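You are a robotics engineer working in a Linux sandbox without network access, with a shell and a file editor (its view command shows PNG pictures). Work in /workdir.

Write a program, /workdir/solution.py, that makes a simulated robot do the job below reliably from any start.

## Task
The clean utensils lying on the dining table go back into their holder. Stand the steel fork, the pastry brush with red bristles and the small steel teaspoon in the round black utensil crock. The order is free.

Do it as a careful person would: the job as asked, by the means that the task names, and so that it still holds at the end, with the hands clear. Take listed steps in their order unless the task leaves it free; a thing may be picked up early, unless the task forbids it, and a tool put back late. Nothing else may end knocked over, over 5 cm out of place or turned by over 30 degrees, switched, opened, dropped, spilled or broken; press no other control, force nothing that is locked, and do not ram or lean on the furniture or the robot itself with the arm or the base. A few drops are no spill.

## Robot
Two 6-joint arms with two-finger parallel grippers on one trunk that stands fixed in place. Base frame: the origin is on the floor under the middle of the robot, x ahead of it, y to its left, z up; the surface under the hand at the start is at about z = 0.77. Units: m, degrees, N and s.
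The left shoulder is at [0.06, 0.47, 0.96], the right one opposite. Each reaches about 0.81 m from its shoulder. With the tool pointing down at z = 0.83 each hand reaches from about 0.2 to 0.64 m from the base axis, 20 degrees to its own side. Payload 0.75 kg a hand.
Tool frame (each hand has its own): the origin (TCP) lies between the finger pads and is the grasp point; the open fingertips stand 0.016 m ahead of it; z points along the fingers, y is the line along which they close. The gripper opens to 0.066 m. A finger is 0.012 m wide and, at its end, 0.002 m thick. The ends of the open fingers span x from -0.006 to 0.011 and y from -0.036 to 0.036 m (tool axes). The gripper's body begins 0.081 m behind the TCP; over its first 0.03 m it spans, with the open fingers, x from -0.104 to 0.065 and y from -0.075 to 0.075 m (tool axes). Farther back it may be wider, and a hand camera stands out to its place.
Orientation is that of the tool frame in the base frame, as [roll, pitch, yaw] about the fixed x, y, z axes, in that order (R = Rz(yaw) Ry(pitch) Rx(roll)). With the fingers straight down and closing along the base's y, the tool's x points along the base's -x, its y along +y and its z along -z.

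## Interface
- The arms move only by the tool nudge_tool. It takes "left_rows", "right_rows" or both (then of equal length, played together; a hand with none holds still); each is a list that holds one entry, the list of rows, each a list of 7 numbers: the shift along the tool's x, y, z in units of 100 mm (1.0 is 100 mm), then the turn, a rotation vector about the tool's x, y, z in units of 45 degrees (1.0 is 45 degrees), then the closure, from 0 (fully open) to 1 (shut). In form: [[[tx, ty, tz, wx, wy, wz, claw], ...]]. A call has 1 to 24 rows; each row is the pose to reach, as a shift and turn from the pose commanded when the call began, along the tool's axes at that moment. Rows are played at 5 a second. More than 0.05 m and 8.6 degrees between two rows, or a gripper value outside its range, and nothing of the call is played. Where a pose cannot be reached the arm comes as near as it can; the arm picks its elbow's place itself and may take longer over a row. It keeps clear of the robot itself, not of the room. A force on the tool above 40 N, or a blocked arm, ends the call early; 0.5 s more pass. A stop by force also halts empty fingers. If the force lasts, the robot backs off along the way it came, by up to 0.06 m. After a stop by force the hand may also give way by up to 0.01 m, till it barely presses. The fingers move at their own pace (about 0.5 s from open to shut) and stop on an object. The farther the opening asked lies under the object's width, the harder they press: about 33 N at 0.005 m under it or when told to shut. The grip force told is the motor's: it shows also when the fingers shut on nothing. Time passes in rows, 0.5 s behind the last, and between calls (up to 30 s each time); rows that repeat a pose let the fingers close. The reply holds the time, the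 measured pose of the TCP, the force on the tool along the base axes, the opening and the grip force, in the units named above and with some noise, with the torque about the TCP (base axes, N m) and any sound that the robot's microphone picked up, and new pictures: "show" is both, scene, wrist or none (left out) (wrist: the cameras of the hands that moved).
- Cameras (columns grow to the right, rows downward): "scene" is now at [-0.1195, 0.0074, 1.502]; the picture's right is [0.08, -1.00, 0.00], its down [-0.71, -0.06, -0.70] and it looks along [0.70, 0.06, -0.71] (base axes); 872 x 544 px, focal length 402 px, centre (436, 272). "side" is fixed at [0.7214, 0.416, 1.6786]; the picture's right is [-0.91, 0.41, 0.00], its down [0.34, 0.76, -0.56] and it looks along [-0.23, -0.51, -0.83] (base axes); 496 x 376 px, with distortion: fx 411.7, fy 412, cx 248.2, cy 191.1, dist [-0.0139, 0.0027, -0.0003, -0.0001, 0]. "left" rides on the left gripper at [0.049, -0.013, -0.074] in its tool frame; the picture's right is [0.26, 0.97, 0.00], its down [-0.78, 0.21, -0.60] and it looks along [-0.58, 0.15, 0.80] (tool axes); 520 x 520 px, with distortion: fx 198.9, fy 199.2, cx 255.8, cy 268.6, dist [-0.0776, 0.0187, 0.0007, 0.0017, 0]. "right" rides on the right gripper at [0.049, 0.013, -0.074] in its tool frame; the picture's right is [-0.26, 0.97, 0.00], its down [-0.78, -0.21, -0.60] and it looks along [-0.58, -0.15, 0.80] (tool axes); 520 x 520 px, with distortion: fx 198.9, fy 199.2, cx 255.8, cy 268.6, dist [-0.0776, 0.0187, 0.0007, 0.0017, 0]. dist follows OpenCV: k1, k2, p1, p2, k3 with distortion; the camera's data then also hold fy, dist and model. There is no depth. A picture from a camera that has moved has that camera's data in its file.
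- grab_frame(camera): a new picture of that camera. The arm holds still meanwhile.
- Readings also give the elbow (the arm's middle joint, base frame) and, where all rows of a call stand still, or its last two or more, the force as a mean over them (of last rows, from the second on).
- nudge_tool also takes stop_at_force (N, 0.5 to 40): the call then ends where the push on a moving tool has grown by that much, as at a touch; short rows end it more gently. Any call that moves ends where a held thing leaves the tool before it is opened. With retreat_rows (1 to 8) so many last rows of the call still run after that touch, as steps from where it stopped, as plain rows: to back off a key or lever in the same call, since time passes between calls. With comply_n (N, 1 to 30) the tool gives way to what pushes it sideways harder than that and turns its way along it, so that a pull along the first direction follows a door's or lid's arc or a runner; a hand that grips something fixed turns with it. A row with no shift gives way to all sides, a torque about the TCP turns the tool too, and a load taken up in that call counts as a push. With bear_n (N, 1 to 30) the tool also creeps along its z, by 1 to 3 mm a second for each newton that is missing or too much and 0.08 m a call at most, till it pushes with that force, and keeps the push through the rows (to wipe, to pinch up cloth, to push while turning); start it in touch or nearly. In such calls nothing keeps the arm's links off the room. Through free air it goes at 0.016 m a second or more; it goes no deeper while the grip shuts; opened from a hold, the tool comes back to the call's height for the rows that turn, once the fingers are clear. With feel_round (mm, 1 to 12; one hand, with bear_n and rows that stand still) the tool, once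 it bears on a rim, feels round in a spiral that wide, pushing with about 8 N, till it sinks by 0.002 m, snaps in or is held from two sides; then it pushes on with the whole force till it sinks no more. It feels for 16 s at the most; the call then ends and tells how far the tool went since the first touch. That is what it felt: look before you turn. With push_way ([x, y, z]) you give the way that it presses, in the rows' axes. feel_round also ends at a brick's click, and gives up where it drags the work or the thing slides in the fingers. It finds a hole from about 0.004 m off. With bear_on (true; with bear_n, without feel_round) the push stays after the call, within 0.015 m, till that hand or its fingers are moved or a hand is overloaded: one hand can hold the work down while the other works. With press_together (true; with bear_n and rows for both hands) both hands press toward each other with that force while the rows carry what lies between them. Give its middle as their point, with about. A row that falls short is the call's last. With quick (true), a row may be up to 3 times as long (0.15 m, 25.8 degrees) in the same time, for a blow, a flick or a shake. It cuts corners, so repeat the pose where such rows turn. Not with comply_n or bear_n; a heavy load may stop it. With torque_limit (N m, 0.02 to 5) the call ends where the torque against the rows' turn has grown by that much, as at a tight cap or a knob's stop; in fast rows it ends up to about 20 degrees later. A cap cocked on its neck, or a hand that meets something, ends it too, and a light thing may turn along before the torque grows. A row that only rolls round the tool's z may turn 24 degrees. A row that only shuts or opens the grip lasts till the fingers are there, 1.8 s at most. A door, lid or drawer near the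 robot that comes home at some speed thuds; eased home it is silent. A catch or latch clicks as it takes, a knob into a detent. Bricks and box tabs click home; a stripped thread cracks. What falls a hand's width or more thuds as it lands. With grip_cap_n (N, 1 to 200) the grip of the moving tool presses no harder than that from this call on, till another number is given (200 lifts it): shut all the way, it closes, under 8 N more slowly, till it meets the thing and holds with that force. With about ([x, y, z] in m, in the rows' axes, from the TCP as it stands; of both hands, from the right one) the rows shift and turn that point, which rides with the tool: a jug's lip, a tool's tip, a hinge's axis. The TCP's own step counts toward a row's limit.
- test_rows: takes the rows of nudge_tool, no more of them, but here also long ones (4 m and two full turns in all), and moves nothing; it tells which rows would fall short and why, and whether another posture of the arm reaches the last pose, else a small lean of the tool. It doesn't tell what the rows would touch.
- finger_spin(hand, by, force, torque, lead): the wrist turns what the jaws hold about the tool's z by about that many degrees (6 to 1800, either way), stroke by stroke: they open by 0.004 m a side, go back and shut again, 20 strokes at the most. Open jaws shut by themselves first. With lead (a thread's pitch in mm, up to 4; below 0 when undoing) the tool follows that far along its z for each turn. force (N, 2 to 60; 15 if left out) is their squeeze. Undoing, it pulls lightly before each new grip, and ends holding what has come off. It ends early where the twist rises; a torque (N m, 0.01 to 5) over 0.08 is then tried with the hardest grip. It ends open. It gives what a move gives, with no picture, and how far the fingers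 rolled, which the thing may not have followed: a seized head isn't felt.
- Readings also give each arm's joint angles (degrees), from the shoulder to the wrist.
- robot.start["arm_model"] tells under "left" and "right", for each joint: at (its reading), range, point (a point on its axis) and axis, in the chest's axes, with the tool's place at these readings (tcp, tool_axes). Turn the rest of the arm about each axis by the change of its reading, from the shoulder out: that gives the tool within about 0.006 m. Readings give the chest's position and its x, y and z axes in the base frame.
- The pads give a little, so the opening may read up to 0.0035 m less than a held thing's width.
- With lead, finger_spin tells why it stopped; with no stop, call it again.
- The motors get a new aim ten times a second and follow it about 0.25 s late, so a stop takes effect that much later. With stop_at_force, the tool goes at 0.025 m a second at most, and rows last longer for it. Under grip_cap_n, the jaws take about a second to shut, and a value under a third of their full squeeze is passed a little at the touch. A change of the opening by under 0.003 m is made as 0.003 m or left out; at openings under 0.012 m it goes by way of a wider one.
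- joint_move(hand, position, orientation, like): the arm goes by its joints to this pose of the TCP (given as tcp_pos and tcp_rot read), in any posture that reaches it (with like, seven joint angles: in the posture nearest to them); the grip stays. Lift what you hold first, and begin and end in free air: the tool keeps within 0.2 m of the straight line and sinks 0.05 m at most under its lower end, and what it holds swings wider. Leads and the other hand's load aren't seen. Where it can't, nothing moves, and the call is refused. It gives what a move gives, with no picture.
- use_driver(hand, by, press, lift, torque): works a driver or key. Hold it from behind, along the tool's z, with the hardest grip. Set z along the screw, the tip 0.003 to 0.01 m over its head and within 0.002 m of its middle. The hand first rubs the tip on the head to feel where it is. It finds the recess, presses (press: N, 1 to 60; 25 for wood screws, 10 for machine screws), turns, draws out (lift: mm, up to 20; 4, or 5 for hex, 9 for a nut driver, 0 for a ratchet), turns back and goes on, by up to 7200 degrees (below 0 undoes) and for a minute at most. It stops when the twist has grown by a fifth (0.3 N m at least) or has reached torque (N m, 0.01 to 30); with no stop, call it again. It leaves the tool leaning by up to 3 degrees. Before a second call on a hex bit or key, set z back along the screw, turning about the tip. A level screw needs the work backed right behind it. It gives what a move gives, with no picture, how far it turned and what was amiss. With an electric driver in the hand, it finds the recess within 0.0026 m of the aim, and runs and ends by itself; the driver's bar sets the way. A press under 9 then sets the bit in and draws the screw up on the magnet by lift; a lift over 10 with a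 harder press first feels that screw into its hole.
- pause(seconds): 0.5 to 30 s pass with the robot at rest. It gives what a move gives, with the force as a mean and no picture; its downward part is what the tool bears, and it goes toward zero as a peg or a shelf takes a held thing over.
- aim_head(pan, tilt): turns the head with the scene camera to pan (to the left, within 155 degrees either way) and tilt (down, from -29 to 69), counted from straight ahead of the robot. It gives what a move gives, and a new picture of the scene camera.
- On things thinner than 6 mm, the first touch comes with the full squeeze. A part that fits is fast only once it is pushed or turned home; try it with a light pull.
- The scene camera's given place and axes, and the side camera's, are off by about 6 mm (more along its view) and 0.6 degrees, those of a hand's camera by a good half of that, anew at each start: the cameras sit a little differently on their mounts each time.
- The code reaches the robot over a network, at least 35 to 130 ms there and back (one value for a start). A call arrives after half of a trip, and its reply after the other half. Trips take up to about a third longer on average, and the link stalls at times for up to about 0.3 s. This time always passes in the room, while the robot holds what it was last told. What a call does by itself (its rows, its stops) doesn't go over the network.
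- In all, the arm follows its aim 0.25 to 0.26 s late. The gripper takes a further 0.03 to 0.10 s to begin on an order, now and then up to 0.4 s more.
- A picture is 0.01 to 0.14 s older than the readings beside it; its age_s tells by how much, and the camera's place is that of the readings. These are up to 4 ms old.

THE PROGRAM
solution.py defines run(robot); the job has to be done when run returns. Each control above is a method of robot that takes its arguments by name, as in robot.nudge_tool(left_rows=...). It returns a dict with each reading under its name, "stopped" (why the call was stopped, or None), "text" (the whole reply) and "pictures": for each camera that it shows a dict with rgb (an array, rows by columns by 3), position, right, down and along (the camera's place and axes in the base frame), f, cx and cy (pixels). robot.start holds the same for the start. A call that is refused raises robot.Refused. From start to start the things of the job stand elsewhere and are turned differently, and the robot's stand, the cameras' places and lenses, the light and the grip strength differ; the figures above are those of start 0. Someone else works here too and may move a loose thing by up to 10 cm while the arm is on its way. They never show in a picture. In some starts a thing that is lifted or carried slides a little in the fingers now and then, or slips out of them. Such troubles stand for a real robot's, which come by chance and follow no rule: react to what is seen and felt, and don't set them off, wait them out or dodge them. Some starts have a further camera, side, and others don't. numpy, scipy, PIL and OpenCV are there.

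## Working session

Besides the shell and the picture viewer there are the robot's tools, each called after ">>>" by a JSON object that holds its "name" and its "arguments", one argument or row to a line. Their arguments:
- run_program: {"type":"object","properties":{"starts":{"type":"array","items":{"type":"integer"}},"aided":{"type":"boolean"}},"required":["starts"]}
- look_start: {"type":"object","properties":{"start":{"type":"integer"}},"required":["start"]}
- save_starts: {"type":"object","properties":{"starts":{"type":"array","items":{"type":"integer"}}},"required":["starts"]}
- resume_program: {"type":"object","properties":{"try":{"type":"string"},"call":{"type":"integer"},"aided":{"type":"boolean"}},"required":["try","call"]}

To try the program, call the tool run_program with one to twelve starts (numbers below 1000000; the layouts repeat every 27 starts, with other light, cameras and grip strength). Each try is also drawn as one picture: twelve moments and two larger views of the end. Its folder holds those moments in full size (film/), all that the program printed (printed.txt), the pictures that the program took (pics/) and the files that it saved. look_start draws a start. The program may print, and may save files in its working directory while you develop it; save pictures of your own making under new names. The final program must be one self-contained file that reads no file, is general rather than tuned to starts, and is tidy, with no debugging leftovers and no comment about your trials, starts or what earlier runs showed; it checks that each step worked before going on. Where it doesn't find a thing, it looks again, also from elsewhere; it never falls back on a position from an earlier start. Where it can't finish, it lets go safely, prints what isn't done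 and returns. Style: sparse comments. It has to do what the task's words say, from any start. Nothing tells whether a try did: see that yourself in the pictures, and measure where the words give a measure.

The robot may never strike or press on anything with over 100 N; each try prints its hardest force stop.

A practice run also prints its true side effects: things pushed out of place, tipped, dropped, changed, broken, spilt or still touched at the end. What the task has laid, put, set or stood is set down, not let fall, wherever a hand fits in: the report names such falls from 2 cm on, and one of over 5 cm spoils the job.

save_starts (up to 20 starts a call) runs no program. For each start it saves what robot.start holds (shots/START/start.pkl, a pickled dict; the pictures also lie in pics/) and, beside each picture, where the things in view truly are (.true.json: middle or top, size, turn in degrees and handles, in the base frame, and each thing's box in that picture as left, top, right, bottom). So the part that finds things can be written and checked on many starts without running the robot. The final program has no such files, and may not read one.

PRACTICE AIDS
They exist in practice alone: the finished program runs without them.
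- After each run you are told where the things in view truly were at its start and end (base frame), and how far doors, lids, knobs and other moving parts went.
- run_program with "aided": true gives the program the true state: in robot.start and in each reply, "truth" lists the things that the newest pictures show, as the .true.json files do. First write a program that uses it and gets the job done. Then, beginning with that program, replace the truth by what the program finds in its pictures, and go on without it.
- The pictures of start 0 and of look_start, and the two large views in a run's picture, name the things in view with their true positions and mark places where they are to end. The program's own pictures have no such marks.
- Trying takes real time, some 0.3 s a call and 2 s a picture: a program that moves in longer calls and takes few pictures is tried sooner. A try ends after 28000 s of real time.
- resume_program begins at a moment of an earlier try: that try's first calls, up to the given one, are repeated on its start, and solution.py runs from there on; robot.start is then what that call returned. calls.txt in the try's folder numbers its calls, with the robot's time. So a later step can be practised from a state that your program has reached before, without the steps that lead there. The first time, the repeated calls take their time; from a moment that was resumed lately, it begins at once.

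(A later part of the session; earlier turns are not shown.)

```bash
cd /workdir; cat src/a_geometry.py src/b_vision.py
```

```text
"""Stand the teaspoon, the fork and the pastry brush in the utensil crock.

A pose is [x, y, z, heading, tilt, lean]: the pinch point between the fingertips, the bearing of
the plane between the jaws, the fingers' forward tilt in that plane and the plane's sideways lean.
"""
import itertools
from collections import namedtuple

import cv2
import numpy as np
from scipy import ndimage, optimize
from scipy.spatial.transform import Rotation

DEG = np.pi / 180
TABLE, FLOOR, RIM = 0.77, 0.777, 0.94
CROCK_TOP, CROCK_BASE, MOUTH = 0.075, 0.068, 0.070
BOTTLE_RADIUS, BOTTLE_TOP = 0.028, TABLE + 0.10
EDGE_FACE, FAR = 0.015, 0.92
TRUNK_FRONT, TRUNK_TOP = 0.135, 0.90

UNSEEN, GONE, SHOWS, CROCK_SHOWS = 0.15, 0.21, 0.38, 0.45

# inset and balance: from the handle's end to the grips for standing it and for a level carry.
Kind = namedtuple("Kind", "length height inset balance stations widths")
KINDS = {
    "teaspoon": Kind(0.130, 0.005, 0.014, 0.045, (0, 0.090, 0.095, 0.102, 0.110, 0.119, 0.126, 0.130),
                     (0.0134, 0.0064, 0.0156, 0.0234, 0.026, 0.0234, 0.0156, 0.001)),
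    "fork": Kind(0.180, 0.005, 0.020, 0.070, (0, 0.125, 0.126, 0.180), (0.0134, 0.007, 0.022, 0.022)),
    "pastry brush": Kind(0.206, 0.012, 0.035, 0.090, (0, 0.003, 0.010, 0.060, 0.100, 0.147, 0.148, 0.206),
                         (0.002, 0.013, 0.0186, 0.0172, 0.0186, 0.026, 0.036, 0.036)),
}

SIDE = {"right": 1.0, "left": -1.0}
UPPER, FORE, WRIST, PINCH = np.array([0.06, 0.0, 0.30]), 0.30, 0.20, 0.014
REACH = 0.597
JOINT_LOW = np.array([-170, -100, 5, -165, 14, -168]) * DEG
JOINT_HIGH = np.array([170, 70, 170, 165, 122, 168]) * DEG
FULL_OPENING = 0.066
GRIPPER_BLOCKS = [((-0.03, -0.075, -0.111), (0.03, 0.075, -0.08)), ((0.038, -0.026, -0.09), (0.065, 0.026, -0.066)),
                  ((-0.11, -0.025, -0.137), (-0.06, 0.025, -0.088)), ((-0.04, -0.035, -0.23), (0.04, 0.035, -0.11))]
UP = np.array([0, 0, 1.0, 0, 0, 0])


class Trouble(Exception):
    """A step did not go as planned."""


def turn(axis, angle):
    i, j = (axis + 1) % 3, (axis + 2) % 3
    R = np.zeros(np.shape(angle) + (3, 3))
    R[..., axis, axis] = 1
    R[..., i, i] = R[..., j, j] = np.cos(angle)
    R[..., j, i], R[..., i, j] = np.sin(angle), -np.sin(angle)
    return R


def unit(angle):
    return np.stack([np.cos(angle), np.sin(angle)], -1)


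def wrap(angle):
    return (angle + np.pi) % (2 * np.pi) - np.pi


def norm(v):
    return np.linalg.norm(v, axis=-1)


def grid(*axes):
    return [a.ravel() for a in np.meshgrid(*axes, indexing="ij")]


def poses(xy, z, heading, tilt, lean=0.0):
    return np.stack(np.broadcast_arrays(xy[..., 0], xy[..., 1], z, heading, tilt, lean), -1)


def shoulder(hand):
    return np.array([0.06, -0.47 * SIDE[hand], 0.96])


def bearing(hand, xy):
    d = xy - shoulder(hand)[:2]
    return np.arctan2(d[..., 1], d[..., 0])


def tool_axes(pose):
    return turn(2, pose[..., 3]) @ turn(0, pose[..., 5]) @ turn(1, np.pi - pose[..., 4])


def wrist_offset(hand, pose):
    return pose[..., :3] - (WRIST + PINCH) * tool_axes(pose)[..., 2] - shoulder(hand)


def forward(hand, q):
    """The TCP, the tool's axes and the elbow at these joint angles."""
    s = SIDE[hand]
    upper = turn(2, s * q[..., 0]) @ turn(1, q[..., 1])
    fore = upper @ turn(1, q[..., 2])
    R = fore @ turn(2, s * q[..., 3]) @ turn(1, q[..., 4]) @ turn(2, s * q[..., 5])
    elbow = shoulder(hand) + upper @ UPPER
    return elbow + FORE * fore[..., 2] + WRIST * R[..., 2], R, elbow


def inverse(hand, pose):
    """Joint angles for the pose; one that lies too far out is drawn in level towards the shoulder."""
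    s, w, upper = SIDE[hand], wrist_offset(hand, pose), norm(UPPER)
    out = np.minimum(norm(w[..., :2]), np.sqrt(np.maximum(REACH ** 2 - w[..., 2] ** 2, 0.01)))
    bend = np.arccos(np.clip((out ** 2 + w[..., 2] ** 2 - upper ** 2 - FORE ** 2) / (2 * upper * FORE), -1, 1))
    waist = np.arctan2(w[..., 1], w[..., 0])
    slope = np.arctan2(out, w[..., 2]) - np.arctan2(FORE * np.sin(bend), upper + FORE * np.cos(bend))
    lift = slope - np.arctan2(UPPER[0], UPPER[2])
    M = np.swapaxes(turn(2, waist) @ turn(1, slope + bend), -1, -2) @ tool_axes(pose)
    return np.stack([s * waist, lift, slope + bend - lift, s * np.arctan2(M[..., 1, 2], M[..., 0, 2]),
                     np.arccos(np.clip(M[..., 2, 2], -1, 1)), s * np.arctan2(M[..., 2, 1], -M[..., 2, 0])], -1)


def in_range(q, margin=0.0):
    return np.all((q > JOINT_LOW + margin) & (q < JOINT_HIGH - margin), -1)


def pose_of(tcp, R):
    heading, lean = np.arctan2(-R[0, 1], R[1, 1]), np.arcsin(R[2, 1])
    fingers = (turn(2, heading) @ turn(0, lean)).T @ R[:, 2]
    return np.array([*(tcp + PINCH * R[:, 2]), heading, np.arctan2(fingers[0], -fingers[2]), lean])


def glide(hand, knots):
    """Joint path through the poses, turning the way that the wrist's range allows."""
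    knots = np.array(knots)
    outward = bearing(hand, knots[:, :2])
    knots[:, 3] = outward + wrap(knots[:, 3] - outward)
    steps = np.abs(np.diff(knots, axis=0)) / [0.01, 0.01, 0.01, 3 * DEG, 3 * DEG, 3 * DEG]
    legs = [np.linspace(a, b, int(n) + 3)[1:] for a, b, n in zip(knots, knots[1:], steps.max(1))]
    return inverse(hand, np.vstack([knots[:1], *legs]))


def swing(start, goal):
    """Joint path that is straight in the joints."""
    return np.linspace(start, goal, int(np.abs(goal - start).max() / (3 * DEG)) + 3)


def smooth(path):
    return in_range(path, -3 * DEG).all() and np.abs(np.diff(path, axis=0)).max() < 20 * DEG


def width_at(kind, inset):
    return np.interp(inset, kind.stations, kind.widths)


def finger_solids(opening):
    """The corners of each finger, in the tool frame."""
    z, half, thick = np.array([[0.016, -0.051, -0.07], [0.006, 0.027, 0.027], [0.002, 0.028, 0.028]])
    return np.array([np.vstack([np.column_stack([a * half, b * (opening / 2 + c * thick), z]) for a in (-1, 1) for c in (0, 1)])
                     for b in (-1, 1)])


def hull_points(opening, spacing):
    """Points on the fingers and the gripper's body, in the tool frame."""
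    corners = finger_solids(opening).reshape(8, 3, 3)
    parts = [np.linspace(corners[:, 0], corners[:, 1], int(0.15 / spacing)).reshape(-1, 3), corners[:, 2]]
    for low, high in GRIPPER_BLOCKS:
        parts.append(np.column_stack(grid(*[np.linspace(a, b, int((b - a) / spacing) + 2) for a, b in zip(low, high)])))
    return np.vstack(parts)


# inset: from the handle's end to the pinch; angle: from the fingers' direction forward to the head.
Hold = namedtuple("Hold", "name inset angle")


def load_points(hold):
    """Points along the held utensil up to its head, in the tool frame."""
    s = np.linspace(0, KINDS[hold.name].length, 8) - hold.inset
    return [0, 0, PINCH] + s[:, None] * [-np.sin(hold.angle), 0, np.cos(hold.angle)]


def placed(hand, q, points):
    tcp, R, _ = forward(hand, q)
    return tcp[..., None, :] + points @ np.swapaxes(R, -1, -2)


def gap_to_cylinder(points, centre, radius, top):
    side, above = norm(points[..., :2] - centre) - radius, points[..., 2] - top
    return np.where((side > 0) & (above > 0), np.hypot(side, above), np.maximum(side, above))


def project(view, points):
    d = points - view["position"]
    depth = np.maximum(d @ view["along"], 1e-3)
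    x, y = d @ view["right"] / depth, d @ view["down"] / depth
    k1, k2, p1, p2, k3 = view.get("dist", np.zeros(5))
    r2 = np.minimum(x * x + y * y, 5.0)
    gain = 1 + r2 * (k1 + r2 * (k2 + r2 * k3))
    x, y = x * gain + 2 * p1 * x * y + p2 * (r2 + 2 * x * x), y * gain + p1 * (r2 + 2 * y * y) + 2 * p2 * x * y
    return np.stack([view["f"] * x + view["cx"], view.get("fy", view["f"]) * y + view["cy"]], -1)


def sample(image, pixels):
    """The image at these pixels, NaN outside it."""
    flat = pixels.reshape(-1, pixels.shape[-2], 2).astype(np.float32)
    values = cv2.remap(image.astype(np.float32), flat, None, cv2.INTER_LINEAR, borderValue=(np.nan,) * 4)
    return values.reshape(pixels.shape[:-1] + image.shape[2:])


def plane(middle, half, step, z=TABLE):
    x, y = [m + np.arange(-h, h + step / 2, step) for m, h in zip(middle, half)]
    return np.stack(np.broadcast_arrays(x[:, None], y[None], z), -1)


def redness(rgb):
    return (rgb[..., 0] - 2 * rgb[..., 1] + rgb[..., 2]) / (rgb.sum(-1) + 15)


def largest_blob(mask, radius):
    disc = cv2.getStructuringElement(cv2.MORPH_ELLIPSE, (2 * radius + 1,) * 2)
    labels, count = ndimage.label(cv2.morphologyEx(mask.astype(np.uint8), cv2.MORPH_OPEN, disc))
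    return labels == 1 + np.argmax(np.bincount(labels.ravel())[1:]) if count else labels > 0


def table_outline(front, middle, half, depth):
    angle = np.linspace(90, 270, 31) * DEG
    x = np.concatenate([np.linspace(1.1, front + depth, 6)[:-1], front + depth * (1 + np.cos(angle)), np.linspace(front + depth, 1.1, 6)[1:]])
    return np.column_stack([x, middle + half * np.concatenate([np.ones(5), np.sin(angle), -np.ones(5)])])


def find_table(view):
    """Counter-clockwise outline of the red-brown table top with its rounded end."""
    red = np.clip(redness(cv2.GaussianBlur(view["rgb"].astype(np.float32), (0, 0), 2)), -0.02, 0.12)

    def contrast(shape, offsets):
        front, middle, half, depth = shape
        rings = np.array([table_outline(front - d, middle, half + d, depth + d) for d in (*-offsets, *offsets)])
        inner, outer = np.split(sample(red, project(view, np.insert(rings, 2, TABLE, -1))), 2)
        return np.nan_to_num(inner - outer).mean()

    shapes = itertools.product(np.arange(0.2, 0.42, 0.02), np.arange(-0.4, 0.41, 0.02), [0.5], [0.4])
    shape = max(shapes, key=lambda s: contrast(s, np.array([0.015, 0.04])))
    fit = optimize.minimize(lambda s: -contrast(s, np.array([0.008, 0.016, 0.03])), shape, method="Nelder-Mead",
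                            options={"initial_simplex": shape + 0.02 * np.eye(5, 4), "xatol": 1e-3})
    return table_outline(*fit.x + [EDGE_FACE, 0, -0.005, -EDGE_FACE])


def find_bottle(view, room):
    """Foot of the yellow bottle that stands among the utensils."""
    points = plane((0.7, 0), (0.45, 0.7), 0.003)
    rgb = np.nan_to_num(sample(cv2.GaussianBlur(view["rgb"].astype(np.float32), (0, 0), 1), project(view, points)))
    blob = largest_blob((redness(rgb) < -0.09) & (room.inside(points[..., :2]) > 0), 3)
    if blob.sum() < 60:
        return None
    seen = points[blob][:, :2]
    away = seen.mean(0) - view["position"][:2]
    away /= norm(away)
    return seen.mean(0) + away * (np.percentile((seen - seen.mean(0)) @ away, 1) + 0.02)


def circle(centre, radius, angle=np.linspace(2 * np.pi, 0, 48, False)):
    """Points round a level circle, clockwise from above."""
    return np.asarray(centre)[..., None, :] + radius * np.insert(unit(angle), 2, 0, -1)


def silhouette(view, solid, margin):
    hull = cv2.convexHull(np.clip(project(view, solid), -3000, 3000).astype(np.int32))
    mask = cv2.fillConvexPoly(np.zeros(view["rgb"].shape[:2], np.uint8), hull, 1)
    return (cv2.dilate if margin > 0 else cv2.erode)(mask, np.ones((2 * abs(margin) + 1,) * 2)) > 0


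def shades(view):
    """Brightness, redness and their local spread in units of a faint edge; NaN behind the hand's own fingers."""
    rgb = cv2.GaussianBlur(view["rgb"].astype(np.float32), (0, 0), 0.7)
    maps = np.dstack([np.log(rgb.mean(-1) + 8) / 0.6, redness(rgb) / 0.05])
    maps = np.dstack([maps, cv2.blur(cv2.morphologyEx(maps, cv2.MORPH_GRADIENT, np.ones((7, 7))).sum(-1), (5, 5))])
    for finger in view.get("fingers", ()):
        maps[silhouette(view, finger, 4)] = np.nan
    return maps


def across_outline(view, maps, outline, reach):
    """The maps so many pixels inside and outside closed outlines that run clockwise from above."""
    pixels = project(view, outline)
    tangent = np.roll(pixels, -1, -2) - np.roll(pixels, 1, -2)
    inward = tangent[..., ::-1] * [-1, 1] / (norm(tangent)[..., None] + 1e-9)
    return sample(maps, pixels + reach * inward), sample(maps, pixels - reach * inward)


def saturate(contrast):
    return np.nan_to_num(contrast ** 2 / (1 + contrast ** 2), nan=UNSEEN)


def climb(score, start, steps, rounds):
    """Pattern search for the parameters with the highest score."""
    moves = np.column_stack(grid(*[(0, -1, 1)] * len(start))) * steps
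    best = np.array(start, float)
    for _ in range(rounds):
        for _ in range(6):
            scores = score(best + moves)
            best = best + moves[scores.argmax()]
            if scores.argmax() == 0:
                break
        moves = moves / 2
    return best, scores.max()


def find_crock(view, middle, half):
    """The middle of the dark crock as seen from afar, and how well it shows."""
    maps = shades(view)
    pixel = norm(view["position"] - [*middle, RIM]) / view["f"]

    def darker(outline, reach):
        inside, outside = across_outline(view, maps, outline, reach)
        return saturate(1.2 * np.maximum(outside - inside, 0)[..., 0])

    def score(places, reach):
        towards = view["position"] - places
        near_half = np.arctan2(towards[:, 1:2], towards[:, :1]) + np.linspace(85, -85, 12) * DEG
        foot = circle(places - [0, 0, RIM - TABLE], CROCK_BASE, near_half)
        sides = np.linspace(circle(places, CROCK_TOP, near_half), foot, 10, axis=1)[:, :-1]
        wall = darker(np.concatenate([sides[:, :, 0], foot, sides[:, ::-1, -1]], 1), reach + 1)[:, 1:-1]
        return 0.6 * darker(circle(places, MOUTH), reach).mean(-1) + 0.4 * wall.mean(-1) - 500 * (places[:, 2] - RIM) ** 2

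    places = plane(middle, half, 0.008, RIM).reshape(-1, 3)
    place, _ = climb(lambda p: score(p, 0.008 / pixel), places[score(places, 0.008 / pixel).argmax()], 0.003, 1)
    place, best = climb(lambda p: score(p, max(0.0022 / pixel, 1.2)), place, 0.002, 3)
    return place[:2], best


def find_rim(view, guess):
    """The middle of the crock's rim as the hand's camera sees it from close by, or None if too little of it shows."""
    if view["position"][2] < RIM + 0.06:
        return None
    maps = shades(view)

    def edges(places, reach):
        """How the rim's outer edge shows against the room, and its inner edge against the dark inside."""
        rims = np.array([circle(places, radius, np.linspace(2 * np.pi, 0, 72, False)) for radius in (CROCK_TOP, MOUTH)])
        inside, outside = across_outline(view, maps, rims, reach)
        contrast = np.maximum(outside - inside, 0)[..., :2].sum(-1)
        contrast[0, np.sum((view["position"] - rims[0]) * (rims[0] - places[:, None]), -1) > 0] = np.nan
        return contrast ** 2 / (1 + contrast ** 2)

    def score(places, reach):
        return np.nan_to_num(edges(places, reach), nan=0.4).mean((0, 2)) - norm((places - [*guess, RIM]) * [2, 2, 8]) ** 2

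    places = np.vstack([plane(guess, (0.036, 0.036), 0.004, RIM + dz).reshape(-1, 3) for dz in (-0.008, 0, 0.008)])
    fits = [climb(lambda p: score(p, 4) + score(p, 2), place, 0.002, 3) for place in places[np.argsort(-score(places, 7))[:8]]]
    place = max(fits, key=lambda fit: fit[1])[0]
    shown = edges(place[None], 3)
    return place if np.nansum(shown) > 30 and np.nanmean(shown) > 0.5 else None


def outline_of(kind):
    """Points round the utensil: along it from its middle, and across it."""
    s, half = kind.stations, np.array(kind.widths) / 2
    corners = np.column_stack([np.r_[s, s[::-1], 0] - kind.length / 2, np.r_[half, -half[::-1], half[0]]])
    way = np.append(0, np.cumsum(norm(np.diff(corners, axis=0) * [1, 2])))
    return np.column_stack([np.interp(np.linspace(0, way[-1], 100, False), way, c) for c in corners.T])


def edge_contrast(step, red=False):
    """How much a step from the wood to a utensil shows: steel and the brush's handle are less red."""
    return np.abs(step[..., 0]) + np.where(red, 0.7 * np.abs(step[..., 1]), np.maximum(-step[..., 1], 0))


def rough_places(view, maps, room, middle, half, step=0.002):
    """For each utensil, places (x, y, yaw) where both of its long edges show, best first."""
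    points = plane(middle, (half + 0.11,) * 2, step, TABLE + 0.004)
    flat = sample(maps[..., :2], project(view, points))
    if half > 0.1:
        flat[(room.inside(points[::4, ::4, :2]).repeat(4, 0).repeat(4, 1)[:len(flat), :len(flat)] < 0.005) | (points[..., 0] > FAR)] = np.nan
    size, rim = len(flat), round(0.11 / step)
    centre, inner = np.full(2, (size - 1) / 2), size - 2 * rim
    found = {name: [] for name in KINDS}
    for yaw in np.arange(0, 180, 4) * DEG:
        spin = turn(2, yaw)[:2, :2]
        turned = cv2.warpAffine(flat, np.column_stack([spin[::-1], centre - spin[::-1] @ centre]), (size, size),
                                flags=cv2.WARP_INVERSE_MAP | cv2.INTER_LINEAR, borderValue=(np.nan,) * 4)
        steps = turned[:-3] - turned[3:]
        left, right = saturate(edge_contrast(steps)), saturate(edge_contrast(-steps))
        for (name, kind), way in itertools.product(KINDS.items(), (1, -1)):
            s = np.linspace(0.006, min(kind.length - 0.008, 0.165), 16)
            offsets = np.column_stack([way * (s - kind.length / 2), width_at(kind, s) / 2])
            score = sum(np.minimum(left[rim - 2 + r:, rim + c:][:inner, :inner], right[rim - 2 - r:, rim + c:][:inner, :inner])
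                        for c, r in np.round(offsets / step).astype(int))
            for _ in range(3):
                r, c = np.unravel_index(score.argmax(), score.shape)
                xy = middle + step * spin @ ([c + rim, r + rim - 0.5] - centre)
                found[name].append((-score[r, c], *xy, yaw + np.pi * (way < 0)))
                score[max(r - 8, 0):r + 9, max(c - 15, 0):c + 16] = 0
    for name, places in found.items():
        found[name] = []
        for _, *place in sorted(places)[:150]:
            if all(norm(np.subtract(place, p)[:2]) > 0.018 or abs(wrap(place[2] - p[2])) > 0.3 for p in found[name]):
                found[name].append(place)
    return found


Lying = namedtuple("Lying", "middle yaw score")


def fit_utensil(view, maps, name, guess, table=TABLE, part=np.inf):
    """Fit the place, turn and apparent size of the utensil's outline, or of this much of its handle, to the edges."""
    local, brush = outline_of(KINDS[name]), name == "pastry brush"
    weights = local[:, 0] + KINDS[name].length / 2 < part
    ferrule = np.column_stack(grid((0.038, 0.050), (-0.006, 0, 0.006)))

    def score(fits):
        def lay(points):
            flat = fits[:, None, :2] + fits[:, 3, None, None] * points @ turn(2, -fits[:, 2])[:, :2, :2]
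            return np.insert(flat, 2, table + KINDS[name].height / 2 + 0.0008, -1)

        inside, outside = across_outline(view, maps, lay(local), 1.5)
        share = edge_contrast(inside - outside, brush & (local[:, 0] > 0.044)) / (1 + (inside + outside)[..., 2] / 2)
        total = np.average(np.nan_to_num(share, nan=UNSEEN), -1, weights * np.where(np.isnan(share), 0.4, 1)) - 2 * (fits[:, 3] - 1) ** 2
        if brush and weights.all():
            handle, head = np.split(sample(maps[..., 1], project(view, lay(ferrule))), 2, -1)
            total += 0.2 * np.tanh(np.nan_to_num(head - handle, nan=2).mean(-1) / 4) - 0.07
        return total

    (x, y, yaw, scale), best = climb(score, [*guess, 1], [0.004, 0.004, 2 * DEG, 0.03], 4)
    # Lying across the view, its apparent size tells its range; lying along it, the handle's end is what counts.
    across = abs(unit(yaw) @ view.get("jaws", np.zeros(2)))
    shift = across * ([x, y] - view["position"][:2]) / scale + (1 - across) * KINDS[name].length / 2 * unit(yaw)
    return Lying([x, y] + (1 - scale) * shift, yaw, best)


def refine(view, name, known, table, by_end):
    """Fit a utensil anew in a close view; by_end places it lengthwise by the end of its handle alone."""
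    maps = shades(view)

    def best(thing, shifts, part):
        guesses = thing.middle + np.array(shifts) @ turn(2, -thing.yaw)[:2, :2]
        return max((fit_utensil(view, maps, name, [*xy, thing.yaw], table, part) for xy in guesses), key=lambda fit: fit.score)

    whole = best(known, [(0, 0), (0, 0.005), (0, -0.005), (0.012, 0), (-0.012, 0)], np.inf)
    if by_end and (end := best(whole, [(s, 0) for s in np.arange(-0.025, 0.011, 0.005)], 0.04)).score > SHOWS - 0.09:
        along = unit(whole.yaw)
        return whole._replace(middle=whole.middle + along * ((end.middle - whole.middle) @ along))
    return whole


def find_utensils(view, room, middle, half, wanted):
    """The utensils that lie in a patch of the table; no two are taken for the same thing."""
    maps = shades(view)
    if view["position"][2] > RIM + 0.1:
        for centre, radius, top in ((room.crock, CROCK_TOP + 0.004, RIM), (room.bottle, 0.022, BOTTLE_TOP)):
            if centre is not None:
                maps[silhouette(view, np.vstack([circle([*centre, z], radius) for z in (TABLE, top)]), 1)] = np.nan
    options = []
    for name, places in rough_places(view, maps, room, np.array(middle), half).items():
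        options.append([(0, name, None)])
        for fit in (fit_utensil(view, maps, name, place) for place in places[:16]):
            gain = fit.score - SHOWS - 0.07 * (name not in wanted) - 0.03 * sum(norm(fit.middle - xy) < 0.03 for xy in room.misses)
            if name in room.lying:
                known = room.lying[name]
                gain += 0.05 * np.exp(-(norm(fit.middle - known.middle) / 0.04) ** 2) * max(np.cos(fit.yaw - known.yaw), 0.5)
            if gain > 0:
                options[-1].append((gain, name, fit))

    def apart(a, b):
        d = (b.middle - a.middle) @ turn(2, a.yaw)[:2, :2]
        return abs(d[0]) > 0.11 or abs(d[1]) > 0.018 or abs(np.sin(a.yaw - b.yaw)) > 0.35

    def possible(choice):
        return all(apart(*pair) for pair in itertools.combinations([fit for _, _, fit in choice if fit], 2))

    best = max(filter(possible, itertools.product(*options)), key=lambda choice: sum(gain for gain, _, _ in choice))
    return {name: fit for _, name, fit in best if fit}
```

```bash
cd /workdir; cat src/c_plan.py src/d_arm.py
```

```text
class Room:
    """What is known of the table and the things on it."""

    def __init__(self, outline):
        self.outline, self.crock, self.bottle = outline, None, None
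        self.lying, self.standing, self.failed, self.misses = {}, {}, [], []

    def shift(self, by):
        """Take over the offset between two cameras' views of the same things."""
        self.crock, self.bottle = self.crock + by, None if self.bottle is None else self.bottle + by
        self.lying = {name: thing._replace(middle=thing.middle + by) for name, thing in self.lying.items()}

    def inside(self, xy):
        """Distance from the table's edge."""
        edge = np.roll(self.outline, -1, 0) - self.outline
        normal = np.column_stack([-edge[:, 1], edge[:, 0]]) / norm(edge)[:, None]
        return (xy @ normal.T - np.sum(normal * self.outline, 1)).min(-1)

    def gap_to_tall(self, points, crock=True):
        gap = np.ones(points.shape[:-1])
        if crock:
            top = max([RIM] + [FLOOR + KINDS[name].length for name in self.standing])
            gap = gap_to_cylinder(points, self.crock, CROCK_TOP + 0.2 * (top - RIM), top)
        if self.bottle is not None:
            gap = np.minimum(gap, gap_to_cylinder(points, self.bottle, BOTTLE_RADIUS, BOTTLE_TOP))
        return gap

    def gap_to_lying(self, xy, but):
        gap = np.ones(xy.shape[:-1])
        for name, thing in self.lying.items():
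            if name != but:
                kind, d = KINDS[name], xy - thing.middle
                along = np.clip(d @ unit(thing.yaw), -kind.length / 2, kind.length / 2)
                width = width_at(kind, along + kind.length / 2)
                gap = np.minimum(gap, norm(d - along[..., None] * unit(thing.yaw)) - width / 2)
        return gap

    def drop_risk(self, points):
        """How likely a thing that slips here is to go over the table's edge or to hit the bottle."""
        xy, spread = points[..., :2], 0.05 + 0.7 * np.minimum(points[..., 2] - TABLE, 0.18)
        risk = squeeze(self.inside(xy) / spread, 1, 0.3)
        return risk if self.bottle is None else risk + 0.4 * squeeze(norm(xy - self.bottle) / spread, 1, 0.3)

    def clearance(self, hand, q, opening, hold=None, crock=True):
        """Least distance of gripper, forearm and load from the tall things, the table and the trunk."""
        local = hull_points(opening, 0.045)
        points = placed(hand, q, local)
        tcp, R, elbow = forward(hand, q)
        forearm = np.linspace(elbow, tcp - WRIST * R[..., 2], 7, axis=-2)
        gaps = [self.gap_to_tall(points, crock), self.gap_to_tall(forearm) - 0.035, points[..., local[:, 2] < -0.06, 2] - TABLE,
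                np.maximum(points[..., 0] - TRUNK_FRONT, points[..., 2] - TRUNK_TOP - 0.03)]
        if hold:
            gaps.append(self.gap_to_tall(placed(hand, q, load_points(hold)), crock) - 0.012)
        return np.min([g.min(-1) for g in gaps], 0)


def squeeze(value, easy, tight):
    """Cost that rises from 0 at the easy value to 1 at the tight one."""
    return np.maximum((value - easy) / (tight - easy), 0) ** 2


def strain(hand, pose):
    """How awkward a pose is for the arm; infinite where it is out of reach."""
    q, reach = inverse(hand, pose), norm(wrist_offset(hand, pose))
    spare = np.minimum(q - JOINT_LOW, JOINT_HIGH - q)
    cost = squeeze(reach, 0.555, REACH) + squeeze(spare[..., 2:].min(-1), 20 * DEG, 4 * DEG)
    cost += squeeze(np.abs(q[..., 3]), 90 * DEG, 150 * DEG) + 0.3 * (q[..., 5] / np.pi) ** 2
    return np.where((reach < REACH - 0.002) & (spare.min(-1) > 2 * DEG), cost, np.inf)


# top: the pose above the mouth; foot and upper: where the utensil's ends come to rest, from the crock's axis.
Release = namedtuple("Release", "cost pose top foot upper")


def lowered(way, share):
    """The pose at this share of the way down: straight through the mouth, then over to the foot's place."""
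    aside = np.clip((share - 0.35) / 0.45, 0, 1)
    return way.top + (way.pose - way.top) * [aside, aside, share, 0, 0, 0]


def release(room, hand, hold, like=None):
    """How to let the held utensil down into the crock, already leaning towards a free part of the wall near its foot."""
    kind = KINDS[hold.name]
    drop, short = kind.length - hold.inset, kind.length < RIM - FLOOR
    heading, slant, offset, aside = grid(np.arange(0, 360, 6) * DEG, np.array([-17, -13, 13, 17] if short else [-13, -9, 9, 13]) * DEG,
                                         [0.012] if short else (0.004, 0.014), [0] if short else (-0.022, 0, 0.022))
    # The foot tends to stray the way the fingers point.
    offset = offset - 0.003 * np.sign(slant * hold.angle)
    wall, outward = unit(heading + np.pi * (slant > 0)), bearing(hand, room.crock)
    foot = offset[:, None] * wall + aside[:, None] * unit(heading + np.pi / 2)
    upper = foot + (np.sqrt(0.065 ** 2 - aside ** 2) - offset)[:, None] * wall
    held = foot + drop * np.abs(np.sin(slant))[:, None] * wall
    pose = poses(room.crock + held, FLOOR + drop * np.cos(slant), outward + wrap(heading - outward), slant - hold.angle)
    cost = (1.2 if short else 0.4) * (np.abs(slant) < slant.max()) + 0.3 * (aside != 0) + 0.3 * (offset < 0.008)
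    cost += 0.5 * squeeze(np.abs(pose[:, 4]), 60 * DEG, 85 * DEG)
    cost += 1.0 * (hold.angle < 0) if short else squeeze(norm(held) + kind.height / 2, 0.046, 0.058)
    for name, other in room.standing.items():
        apart = norm(np.linspace(foot - other.foot, upper - other.upper, 4)).min(0)
        cost += (1.5 if name == "teaspoon" else 1) * squeeze(apart, 0.036, 0.018)
    if like is not None:
        cost += (norm(wrap(pose[:, 3:] - like[3:])) / (15 * DEG)) ** 2 + (norm(pose[:, :2] - like[:2]) / 0.04) ** 2
    keep = np.flatnonzero(norm(wrist_offset(hand, pose)) < REACH + (0.01 if like is not None else -0.015))
    keep = keep[np.argsort(cost[keep])[:500]]
    pose, foot, upper, cost = pose[keep], foot[keep], upper[keep], cost[keep]

    # A utensil can only droop the way the fingers point, so it enters a little to the other side of the axis.
    entry = (0.008 if short else 0.018) * np.sign(hold.angle) * unit(pose[:, 3])
    top = pose + np.pad(entry - foot, ((0, 0), (0, 4))) + (RIM + 0.035 - FLOOR) * UP
    stray = norm(placed(hand, inverse(hand, top - 0.035 * UP), load_points(hold))[:, -1, :2] - room.crock)
    local = hull_points(width_at(kind, hold.inset) + 0.012, 0.013) - [0, 0, PINCH]
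    points = pose[:, None, :3] + local[local[:, 2] > -0.155] @ np.swapaxes(tool_axes(pose), 1, 2)
    xy = points[..., :2] - room.crock
    below = RIM * (np.abs(norm(xy) - (MOUTH + CROCK_TOP) / 2) < 0.010)
    for name, other in room.standing.items():
        below = np.maximum(below, (FLOOR + KINDS[name].length) * (norm(xy - other.upper) < 0.025))
    fall = (below + 0.007 - points[..., 2]).max(-1, initial=0.003)
    pose[:, 2] += fall
    cost += strain(hand, pose) + (fall / 0.034) ** 2 + (3 if short else 1) * (fall > 0.05)
    cost += (like is None) * squeeze(stray, 0.021, 0.036)
    for k in np.argsort(cost)[:20]:
        if np.isfinite(cost[k]) and fall[k] < 0.075 and (stray[k] < 0.042 or like is not None):
            path = glide(hand, [top[k], pose[k]])
            if smooth(path) and room.clearance(hand, path, 0.02, crock=False).min() > 0.02:
                return Release(cost[k], pose[k], top[k], foot[k], upper[k])
    return None


def table_poses(xy, heading, tilt):
    """Poses in which the fingertips' lowest corners touch the table at xy."""
    ahead = 0.003 * np.clip(tilt / (20 * DEG), -1, 1)
    return poses(xy + ahead[..., None] * unit(heading), TABLE + 0.002 * np.cos(tilt) + 0.006 * np.abs(np.sin(tilt)), heading, tilt)


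def table_strain(hand, pose):
    cost = strain(hand, pose) + squeeze(norm(wrist_offset(hand, pose)), 0.56, 0.58)
    return cost + squeeze(pose[..., 4], 10 * DEG, 42 * DEG) + squeeze(pose[..., 4], -20 * DEG, -40 * DEG)


# slack: how far aside the open fingers may come down without landing on the utensil.
Grasp = namedtuple("Grasp", "cost hand pose hold opening slack")
CARRY_ANGLES = {way * np.pi / 2 - tilt * DEG: 0.0 for way in (1, -1) for tilt in range(-35, 41, 5)}


def standing_angles(room, hand, name):
    """The angles of a hold at the handle's end in which this hand can stand the utensil, with the cost of that."""
    releases = {a: release(room, hand, Hold(name, KINDS[name].inset, a)) for a in CARRY_ANGLES if abs(a) < 86 * DEG}
    return {angle: found.cost for angle, found in releases.items() if found}


def grasps(room, hand, name, thing, angles):
    """Grasps at these angles, best first: on the handle's end, or nearer the middle and more askew if only to carry it."""
    kind, carry = KINDS[name], angles is CARRY_ANGLES
    insets = kind.balance * np.array([0.3, 0.65, 1.0, 1.35, 1.7, 2.1]) if carry else [kind.inset]
    inset, angle, skew = grid(insets, list(angles), (np.arange(-60, 61, 10) if carry else np.arange(-12, 13, 3)) * DEG)
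    xy = thing.middle + (inset - kind.length / 2)[:, None] * unit(thing.yaw)
    pose = table_poses(xy, thing.yaw + skew + np.pi * (angle < 0), np.sign(angle) * np.pi / 2 - angle)
    taken = width_at(kind, inset) / 2 + np.abs(np.sin(skew)) * (0.006 + 0.6 * kind.height * np.tan(np.abs(pose[:, 4]) + 0.3))
    opening = np.minimum(2 * (taken + 0.0115) / np.cos(skew), FULL_OPENING)
    slack = opening / 2 * np.cos(skew) - taken
    cost = table_strain(hand, pose) + [angles[a] for a in angle] + (skew / ((20 if carry else 8) * DEG)) ** 2
    cost += 2 * carry * (inset / kind.balance - 1) ** 2 + 2 * squeeze(room.inside(xy), 0.025, 0.0) + squeeze(slack, 0.011, 0.007)
    if name == "fork" and not carry:
        # Steeply tilted fingertips hold too little of the thin handle to keep its weight from turning it.
        cost += 2 * squeeze(np.abs(pose[:, 4]), 14 * DEG, 25 * DEG)
    for other in room.failed:
        cost += 1.5 * (norm(pose[:, :2] - other[:2]) < 0.03) * (norm(wrap(pose[:, 3:] - other[3:])) < 15 * DEG)
    overhang = np.minimum(inset, kind.length - inset) - 1.5 * taken * np.abs(np.tan(skew))
    keep = np.flatnonzero(np.isfinite(cost) & (slack > 0.004) & (overhang > 0.01))
    keep = keep[np.argsort(cost[keep])[:600 if carry else 250]]
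    inset, angle, skew, pose, opening, slack, cost = (a[keep] for a in (inset, angle, skew, pose, opening, slack, cost))

    gap = np.min([room.clearance(hand, inverse(hand, pose + z * UP), 0.05) + z / 4 for z in (0, 0.08)], 0)
    jaws = pose[:, None, :2] + np.linspace(-1, 1, 5)[:, None] * ((opening / 2 + 0.006)[:, None] * unit(pose[:, 3] + np.pi / 2))[:, None]
    span = np.linspace(0, kind.length, 8) - inset[:, None]
    swept = np.hstack([pose[:, None, :2] + span[..., None] * unit(thing.yaw + share * skew)[:, None] for share in (0.5, 1)])
    cost += 2 * squeeze(gap, 0.04, 0.018) + squeeze(room.gap_to_lying(jaws, name).min(-1), 0.012, 0.0)
    cost += squeeze(room.gap_to_tall(np.insert(swept, 2, TABLE, -1)).min(-1), 0.02, 0.0)
    return [Grasp(cost[k], hand, pose[k], Hold(name, inset[k], angle[k]), opening[k], slack[k]) for k in np.argsort(cost) if gap[k] > 0.012]


def staging(room, grasp, taker, angles):
    """Where a utensil held in this grasp is best laid for the taker: the cost and the hand's pose there."""
    name, inset, angle = grasp.hold
    kind = KINDS[name]
    x, y, yaw = grid(np.arange(0.34, 0.70, 0.02), np.arange(-0.46, 0.47, 0.02), np.arange(0, 360, 15) * DEG)
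    xy = np.column_stack([x, y])
    pose = table_poses(xy, yaw + np.pi * (angle < 0), np.full(len(x), grasp.pose[4]))
    cost = table_strain(grasp.hand, pose) + norm(xy - grasp.pose[:2]) / 0.4
    keep = np.isfinite(cost)
    xy, yaw, pose, cost = xy[keep], yaw[keep], pose[keep], cost[keep]
    body = xy[:, None] + (np.linspace(0, kind.length, 8) - inset)[:, None] * unit(yaw)[:, None]
    edge, others = room.inside(body).min(1), room.gap_to_lying(body, name).min(1)
    tall = room.gap_to_tall(np.insert(body, 2, TABLE, -1)).min(1)
    cost += squeeze(edge, 0.08, 0.04) + squeeze(others, 0.055, 0.03) + squeeze(tall, 0.07, 0.04)
    keep = np.flatnonzero((edge > 0.025) & (others > 0.024) & (tall > 0.028))
    handle = body[keep, 0] + kind.inset * unit(yaw[keep])
    hoped = np.min([table_strain(taker, table_poses(handle, yaw[keep] + np.pi * (a < 0), np.full(len(keep), np.sign(a) * np.pi / 2 - a))) + extra
                    for a, extra in angles.items()], 0)
    order = np.argsort(cost[keep] + hoped)[:400]
    keep, hoped = keep[order], hoped[order]
    gap = room.clearance(grasp.hand, inverse(grasp.hand, pose[keep]), 0.05)
    cost[keep] += np.where(gap > 0.015, 2 * squeeze(gap, 0.04, 0.018), np.inf)
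    best = np.inf, None
    for bound, k in sorted(zip(cost[keep] + hoped, keep))[:80]:
        if bound < best[0]:
            for taken in grasps(room, taker, name, Lying(body[k].mean(0), yaw[k], 0), angles)[:1]:
                best = min(best, (cost[k] + taken.cost, pose[k]), key=lambda option: option[0])
    return best


# spot: where the fingertips come down, along and across the utensil from its middle.
Rake = namedtuple("Rake", "cost hand pose spot stroke")


def crowding(room, name, middle, yaw):
    """How badly a utensil would lie there for taking it."""
    body = middle[..., None, :] + np.linspace(-0.5, 0.5, 7)[:, None] * KINDS[name].length * unit(yaw)[..., None, :]
    tall = room.gap_to_tall(np.insert(body, 2, TABLE, -1))
    reach = np.min([norm(middle - shoulder(hand)[:2]) for hand in SIDE], 0)
    cost = 3 * squeeze(tall, 0.12, 0.04).mean(-1) + squeeze(tall.min(-1), 0.015, 0.0) + squeeze(reach, 0.55, 0.62)
    return cost + squeeze(room.inside(body).min(-1), 0.06, 0.02) + squeeze(room.gap_to_lying(body, name).min(-1), 0.025, 0.0)


def raking(room, name):
    """A stroke of the shut fingertips, from behind or on top of the utensil, out of a place where it is hard to grasp."""
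    kind, thing = KINDS[name], room.lying[name]
    share, way, length, behind = grid(np.linspace(-0.42, 0.42, 7), np.arange(0, 360, 30) * DEG, (0.06, 0.1), (0, 1))
    width = width_at(kind, (share + 0.5) * kind.length)
    spot = np.column_stack([share * kind.length, -behind * np.sign(np.sin(way)) * (width / 2 + 0.013)])
    doubt = np.where(behind, squeeze(np.abs(np.cos(way)), 0.4, 0.5), 1.5 + 2.5 * (width < 0.018))
    start = thing.middle + spot @ turn(2, -thing.yaw)[:2, :2]
    way, yaw = thing.yaw + way, thing.yaw
    stroke = length[:, None] * unit(way)
    for _ in range(5):
        yaw = yaw + length / 6 * np.sin(way - yaw) * share / (kind.length * (share ** 2 + 0.08))
    gain = crowding(room, name, start + stroke - spot[:, :1] * unit(yaw), yaw) - crowding(room, name, thing.middle, np.array(thing.yaw))
    k, heading, tilt = grid(np.flatnonzero((gain < -0.3) & (doubt < 9)), np.arange(0, 360, 15) * DEG, np.array([-35, -20, 0, 20, 38]) * DEG)
    first, last = table_poses(start[k], heading, tilt), table_poses(start[k] + stroke[k], heading, tilt)
    options = []
    for hand in SIDE:
        cost = gain[k] + table_strain(hand, first) + strain(hand, last) + doubt[k]
        cost += sum(1.5 * (norm(first[:, :2] - other[:2]) < 0.02) for other in room.failed)
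        keep = np.flatnonzero(np.isfinite(cost))
        keep = keep[np.argsort(cost[keep])[:2000]]
        gap = np.min([room.clearance(hand, inverse(hand, pose[keep]), 0.02) for pose in (first, first + 0.08 * UP, last)], 0)
        cost[keep] += 2 * squeeze(gap, 0.04, 0.018)
        options += [Rake(cost[i], hand, first[i], spot[k[i]], stroke[k[i]]) for i in keep[gap > 0.01]]
    return min(options, key=lambda option: option.cost, default=None)


# taker is None if the grasping hand stands the utensil itself; angles are those of the hand that comes last.
Plan = namedtuple("Plan", "cost grasp taker angles")
RELAY_COST = 2.0


def plan(room, name):
    """The easiest next step for a utensil: to stand it, to lay it where it can be taken well, or to rake it free."""
    thing = room.lying[name]
    carries = {hand: grasps(room, hand, name, thing, CARRY_ANGLES) for hand in SIDE}
    easiest = min((found[0].cost for found in carries.values() if found), default=np.inf)
    if easiest > 7 and (rake := raking(room, name)) and rake.cost < easiest - 5:
        return rake
    takers = {hand: angles for hand in SIDE if (angles := standing_angles(room, hand, name))}
    plans = [Plan(g.cost, g, None, angles) for hand, angles in takers.items() for g in grasps(room, hand, name, thing, angles)[:1]]
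    for hand, (taker, angles) in itertools.product(SIDE, takers.items()):
        options = {}
        for grasp in carries[hand]:
            options.setdefault((grasp.hold.angle > 0, round(grasp.pose[4] / (25 * DEG))), grasp)
        for grasp in list(options.values())[:4]:
            if grasp.cost + RELAY_COST + min(angles.values()) < min([p.cost for p in plans], default=np.inf):
                plans.append(Plan(grasp.cost + RELAY_COST + staging(room, grasp, taker, angles)[0], grasp, taker, angles))
                if hand != taker and plans[-1].cost > 15:
                    cost = grasp.cost + 15 + staging(room, grasp, taker, CARRY_ANGLES)[0]
                    plans.append(Plan(cost, grasp, taker, CARRY_ANGLES))
    return min((p for p in plans if np.isfinite(p.cost)), key=lambda p: p.cost, default=None)


def route(room, hand, start, goal, opening, hold=None):
    """A joint path from start to goal with room to spare, which keeps a load over the table."""
    local = np.vstack([finger_solids(opening)[:, 0], *([load_points(hold)] if hold else [])])
    ends = room.clearance(hand, inverse(hand, np.array([start, goal])), opening, hold).min()
    options = []
    drawn_in = -unit(bearing(hand, np.array([start[:2], goal[:2]])))
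    shifts = [0 * drawn_in, 0.08 * drawn_in, 0.16 * drawn_in]
    if hold:
        shifts += [[share * ([0.58, room.outline[:, 1].mean()] - start[:2]), [0, 0]] for share in (0.35, 0.7)]
    for height, shift in itertools.product((0.0, 0.82, 0.85, 0.9, 0.96, 1.02, 1.08, 1.14, 1.2), shifts):
        vias = np.array([start, goal])
        vias[:, 2] = np.maximum(vias[:, 2], height)
        vias[:, :2] += shift
        for a, b in (vias, (vias[0], goal), (start, vias[1])):
            first, last = glide(hand, [start, a]), glide(hand, [b, goal])
            for middle in (glide(hand, [a, b]), swing(first[-1], last[0])):
                path = np.vstack([first, middle, last])
                if smooth(path):
                    points = placed(hand, path, local)
                    low = points[..., 2].min(-1) - TABLE
                    steps = norm(np.diff(points[:, [0, -1]], axis=0)).mean(1)
                    cost = steps.sum() + 0.3 * squeeze(low.min(), min(0.035, low[0], low[-1]), 0.0)
                    cost += 0.1 * squeeze(path[:, 4].min(), 25 * DEG, 14 * DEG)
                    cost += 0.006 * np.minimum(squeeze(path[:, 2], 56 * DEG, 46 * DEG), 2).sum()
                    if hold:
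                        cost += steps @ room.drop_risk(points[1:, [-8, -4]]).mean(1) / 0.15
                    if low.min() > min(0.015, low[0], low[-1]) - 0.003:
                        options.append((cost, path))
    best = np.inf, None
    for cost, path in sorted(options, key=lambda option: option[0]):
        if cost < best[0]:
            gap = room.clearance(hand, path[::2], opening, hold)
            cost += 0.5 * squeeze(gap, 0.055, 0.03).mean() + 0.3 * squeeze(gap.min(), min(0.045, ends), min(0.045, ends) - 0.01)
            if gap.min() > min(0.012, ends - 0.004) and cost < best[0]:
                best = cost, path
    if best[1] is None:
        raise Trouble("no free way for the arm")
    return best[1]


class Arm:
    """One soft-jointed arm; its aim is led ahead of the wanted path by the joints' sag and friction."""

    def __init__(self, robot, hand):
        self.robot, self.hand = robot, hand
        self.opening, self.way, self.bias = FULL_OPENING, np.zeros(6), np.zeros((3, 6))
        self.read(robot.start)
        self.aim, self.load = self.q, None

    def read(self, reply):
        self.q = np.delete(reply[self.hand + "_joint angles"], 2) * DEG
        self.tcp = np.array(reply[self.hand + "_tcp_pos"])
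        self.axes = Rotation.from_euler("xyz", reply[self.hand + "_tcp_rot"], degrees=True).as_matrix()
        self.pose, self.width = pose_of(self.tcp, self.axes), reply[self.hand + "_width"]

    def look(self):
        view = self.robot.grab_frame(camera=self.hand)["pictures"][self.hand]
        return dict(view, fingers=self.tcp + finger_solids(self.width) @ self.axes.T, jaws=self.axes[:2, 1])

    def lag(self, q):
        lever = np.sin(q[1] + 0.2) + np.sin(q[1] + q[2])
        sag = np.array([0, 0.93 * lever, 0.2, 0, 0.1, 0])
        friction = np.array([0.13, 0.1 + 0.6 * lever, 0.45, 0.12, 0.25, 0.15])
        return (sag - self.way * friction) * DEG + self.bias[self.way.astype(int), np.arange(6)]

    def play(self, aims, **options):
        """Play joint aims as rows; False if the force reading stopped them."""
        (tcp0, R0, _), (tcp, R, _) = forward(self.hand, self.aim), forward(self.hand, np.array(aims))
        closure = np.full(len(aims), 1 - self.opening / FULL_OPENING)
        rows = np.column_stack([(tcp - tcp0) @ R0 / 0.1, Rotation.from_matrix(R0.T @ R).as_rotvec() / (45 * DEG), closure])
        reply = self.robot.nudge_tool(**{self.hand + "_rows": [rows.tolist()]}, **options)
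        self.read(reply)
        self.aim = self.q if reply["stopped"] else aims[-1]
        if reply["stopped"] and "force" not in reply["stopped"]:
            raise Trouble(reply["stopped"])
        return not reply["stopped"]

    def sweep(self, aims, pace):
        """Play joint aims so that each call starts and ends gently."""
        aims = np.array([self.aim, *aims])
        tcp, R, _ = forward(self.hand, aims)
        turned = Rotation.from_matrix(np.swapaxes(R[:-1], 1, 2) @ R[1:]).magnitude()
        turned = np.maximum(turned, np.abs(np.diff(aims, axis=0)).max(1) / 1.5)
        marks = np.append(0, np.cumsum(np.maximum(norm(np.diff(tcp, axis=0)) / 0.045, turned / (8 * DEG)))) / pace
        bounds = np.linspace(0, marks[-1], int(marks[-1] / 14) + 2)
        for a, b in zip(bounds, bounds[1:]):
            ease = (1 - np.cos(np.linspace(0, np.pi, int(1.6 * (b - a)) + 3)[1:])) / 2
            if not self.play(np.column_stack([np.interp(a + (b - a) * ease, marks, joint) for joint in aims.T])):
                return False
        return True

    def follow(self, path, pace=1.0, learn=True):
        """Follow a joint path through free air."""
        for _ in range(9):
            path = path + np.linspace(1, 0, len(path))[:, None] * (self.q - path[0])
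            aims, mark, travel = [], self.q, np.zeros(6)
            for q in path[1:]:
                moved = np.abs(q - mark) > 0.12 * DEG
                way = np.where(moved, np.sign(q - mark), self.way)
                travel = travel * (way == self.way) + moved * np.abs(q - mark)
                self.way, mark = way, np.where(moved, q, mark)
                aims.append(q - self.lag(q))
            if self.sweep(aims, pace):
                break
            at = norm(path[:-1] - self.q).argmin()
            # Near full reach friction alone trips the rows' force limit; a short joint move gets past that.
            if norm(wrist_offset(self.hand, self.pose)) > 0.565:
                self.hop(aims[min(at + 2, len(aims) - 1)])
                at += 3
                if at >= len(aims):
                    return
            path = path[at:]
        else:
            raise Trouble("the arm is held up")
        if learn:
            miss = np.clip(self.q - path[-1], -DEG, DEG) * (travel > 0.3 * DEG)
            self.bias += 0.3 * miss
            self.bias[self.way.astype(int), np.arange(6)] += 0.3 * miss

    def move(self, knots, pace=1.0, learn=True):
        path = glide(self.hand, [self.pose, *knots])
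        if not smooth(path):
            raise Trouble("the wrist cannot follow that way")
        self.follow(path, pace, learn)

    def settle(self, goal, tolerance=0.003):
        goal = pose_of(*forward(self.hand, inverse(self.hand, goal))[:2])
        for _ in range(2):
            if norm(self.pose[:2] - goal[:2]) > tolerance or abs(self.pose[2] - goal[2]) > 2 * tolerance:
                self.move([goal], 0.3)

    def grip(self, opening):
        self.opening = opening
        if not (self.play([self.aim] * 3) or self.play([self.aim] * 3)):
            raise Trouble("the fingers are held up")

    def check_load(self):
        if self.width < 0.003:
            raise Trouble("it has left the fingers")

    def let_go(self, by):
        self.grip(self.width + by)
        if self.width < self.opening - 0.006:
            raise Trouble("the fingers do not open")
        self.load = None

    def touch_down(self, goal):
        """Sink until the table stops the fingertips, then take the push off."""
        self.move([goal + 0.003 * UP], 0.2, False)
        for depth in np.arange(0.001, 0.026, 0.004):
            height, aim = self.pose[2], inverse(self.hand, goal - depth * UP)
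            if not self.sweep([aim - self.lag(aim)], 0.1) and self.pose[2] < goal[2] + 0.012:
                return
            if height - self.pose[2] < 0.0012 and self.pose[2] > goal[2] - depth + 0.001:
                break
        else:
            raise Trouble("no table under the fingertips")
        self.sweep([inverse(self.hand, self.pose + 0.002 * UP)], 0.3)

    def hop(self, aim):
        """A joint move, which also fixes the pose that the robot counts its rows from."""
        tcp, R, _ = forward(self.hand, aim)
        angles = Rotation.from_matrix(R).as_euler("xyz", degrees=True)
        self.read(self.robot.joint_move(hand=self.hand, position=tcp.tolist(), orientation=angles.tolist(),
                                        like=np.insert(aim / DEG, 2, 0).tolist()))
        self.aim = aim

    def rest_at(self, pose):
        self.hop(inverse(self.hand, pose))
        self.way = np.zeros(6)
        self.bias -= self.bias[1:].mean(0) / 2
```

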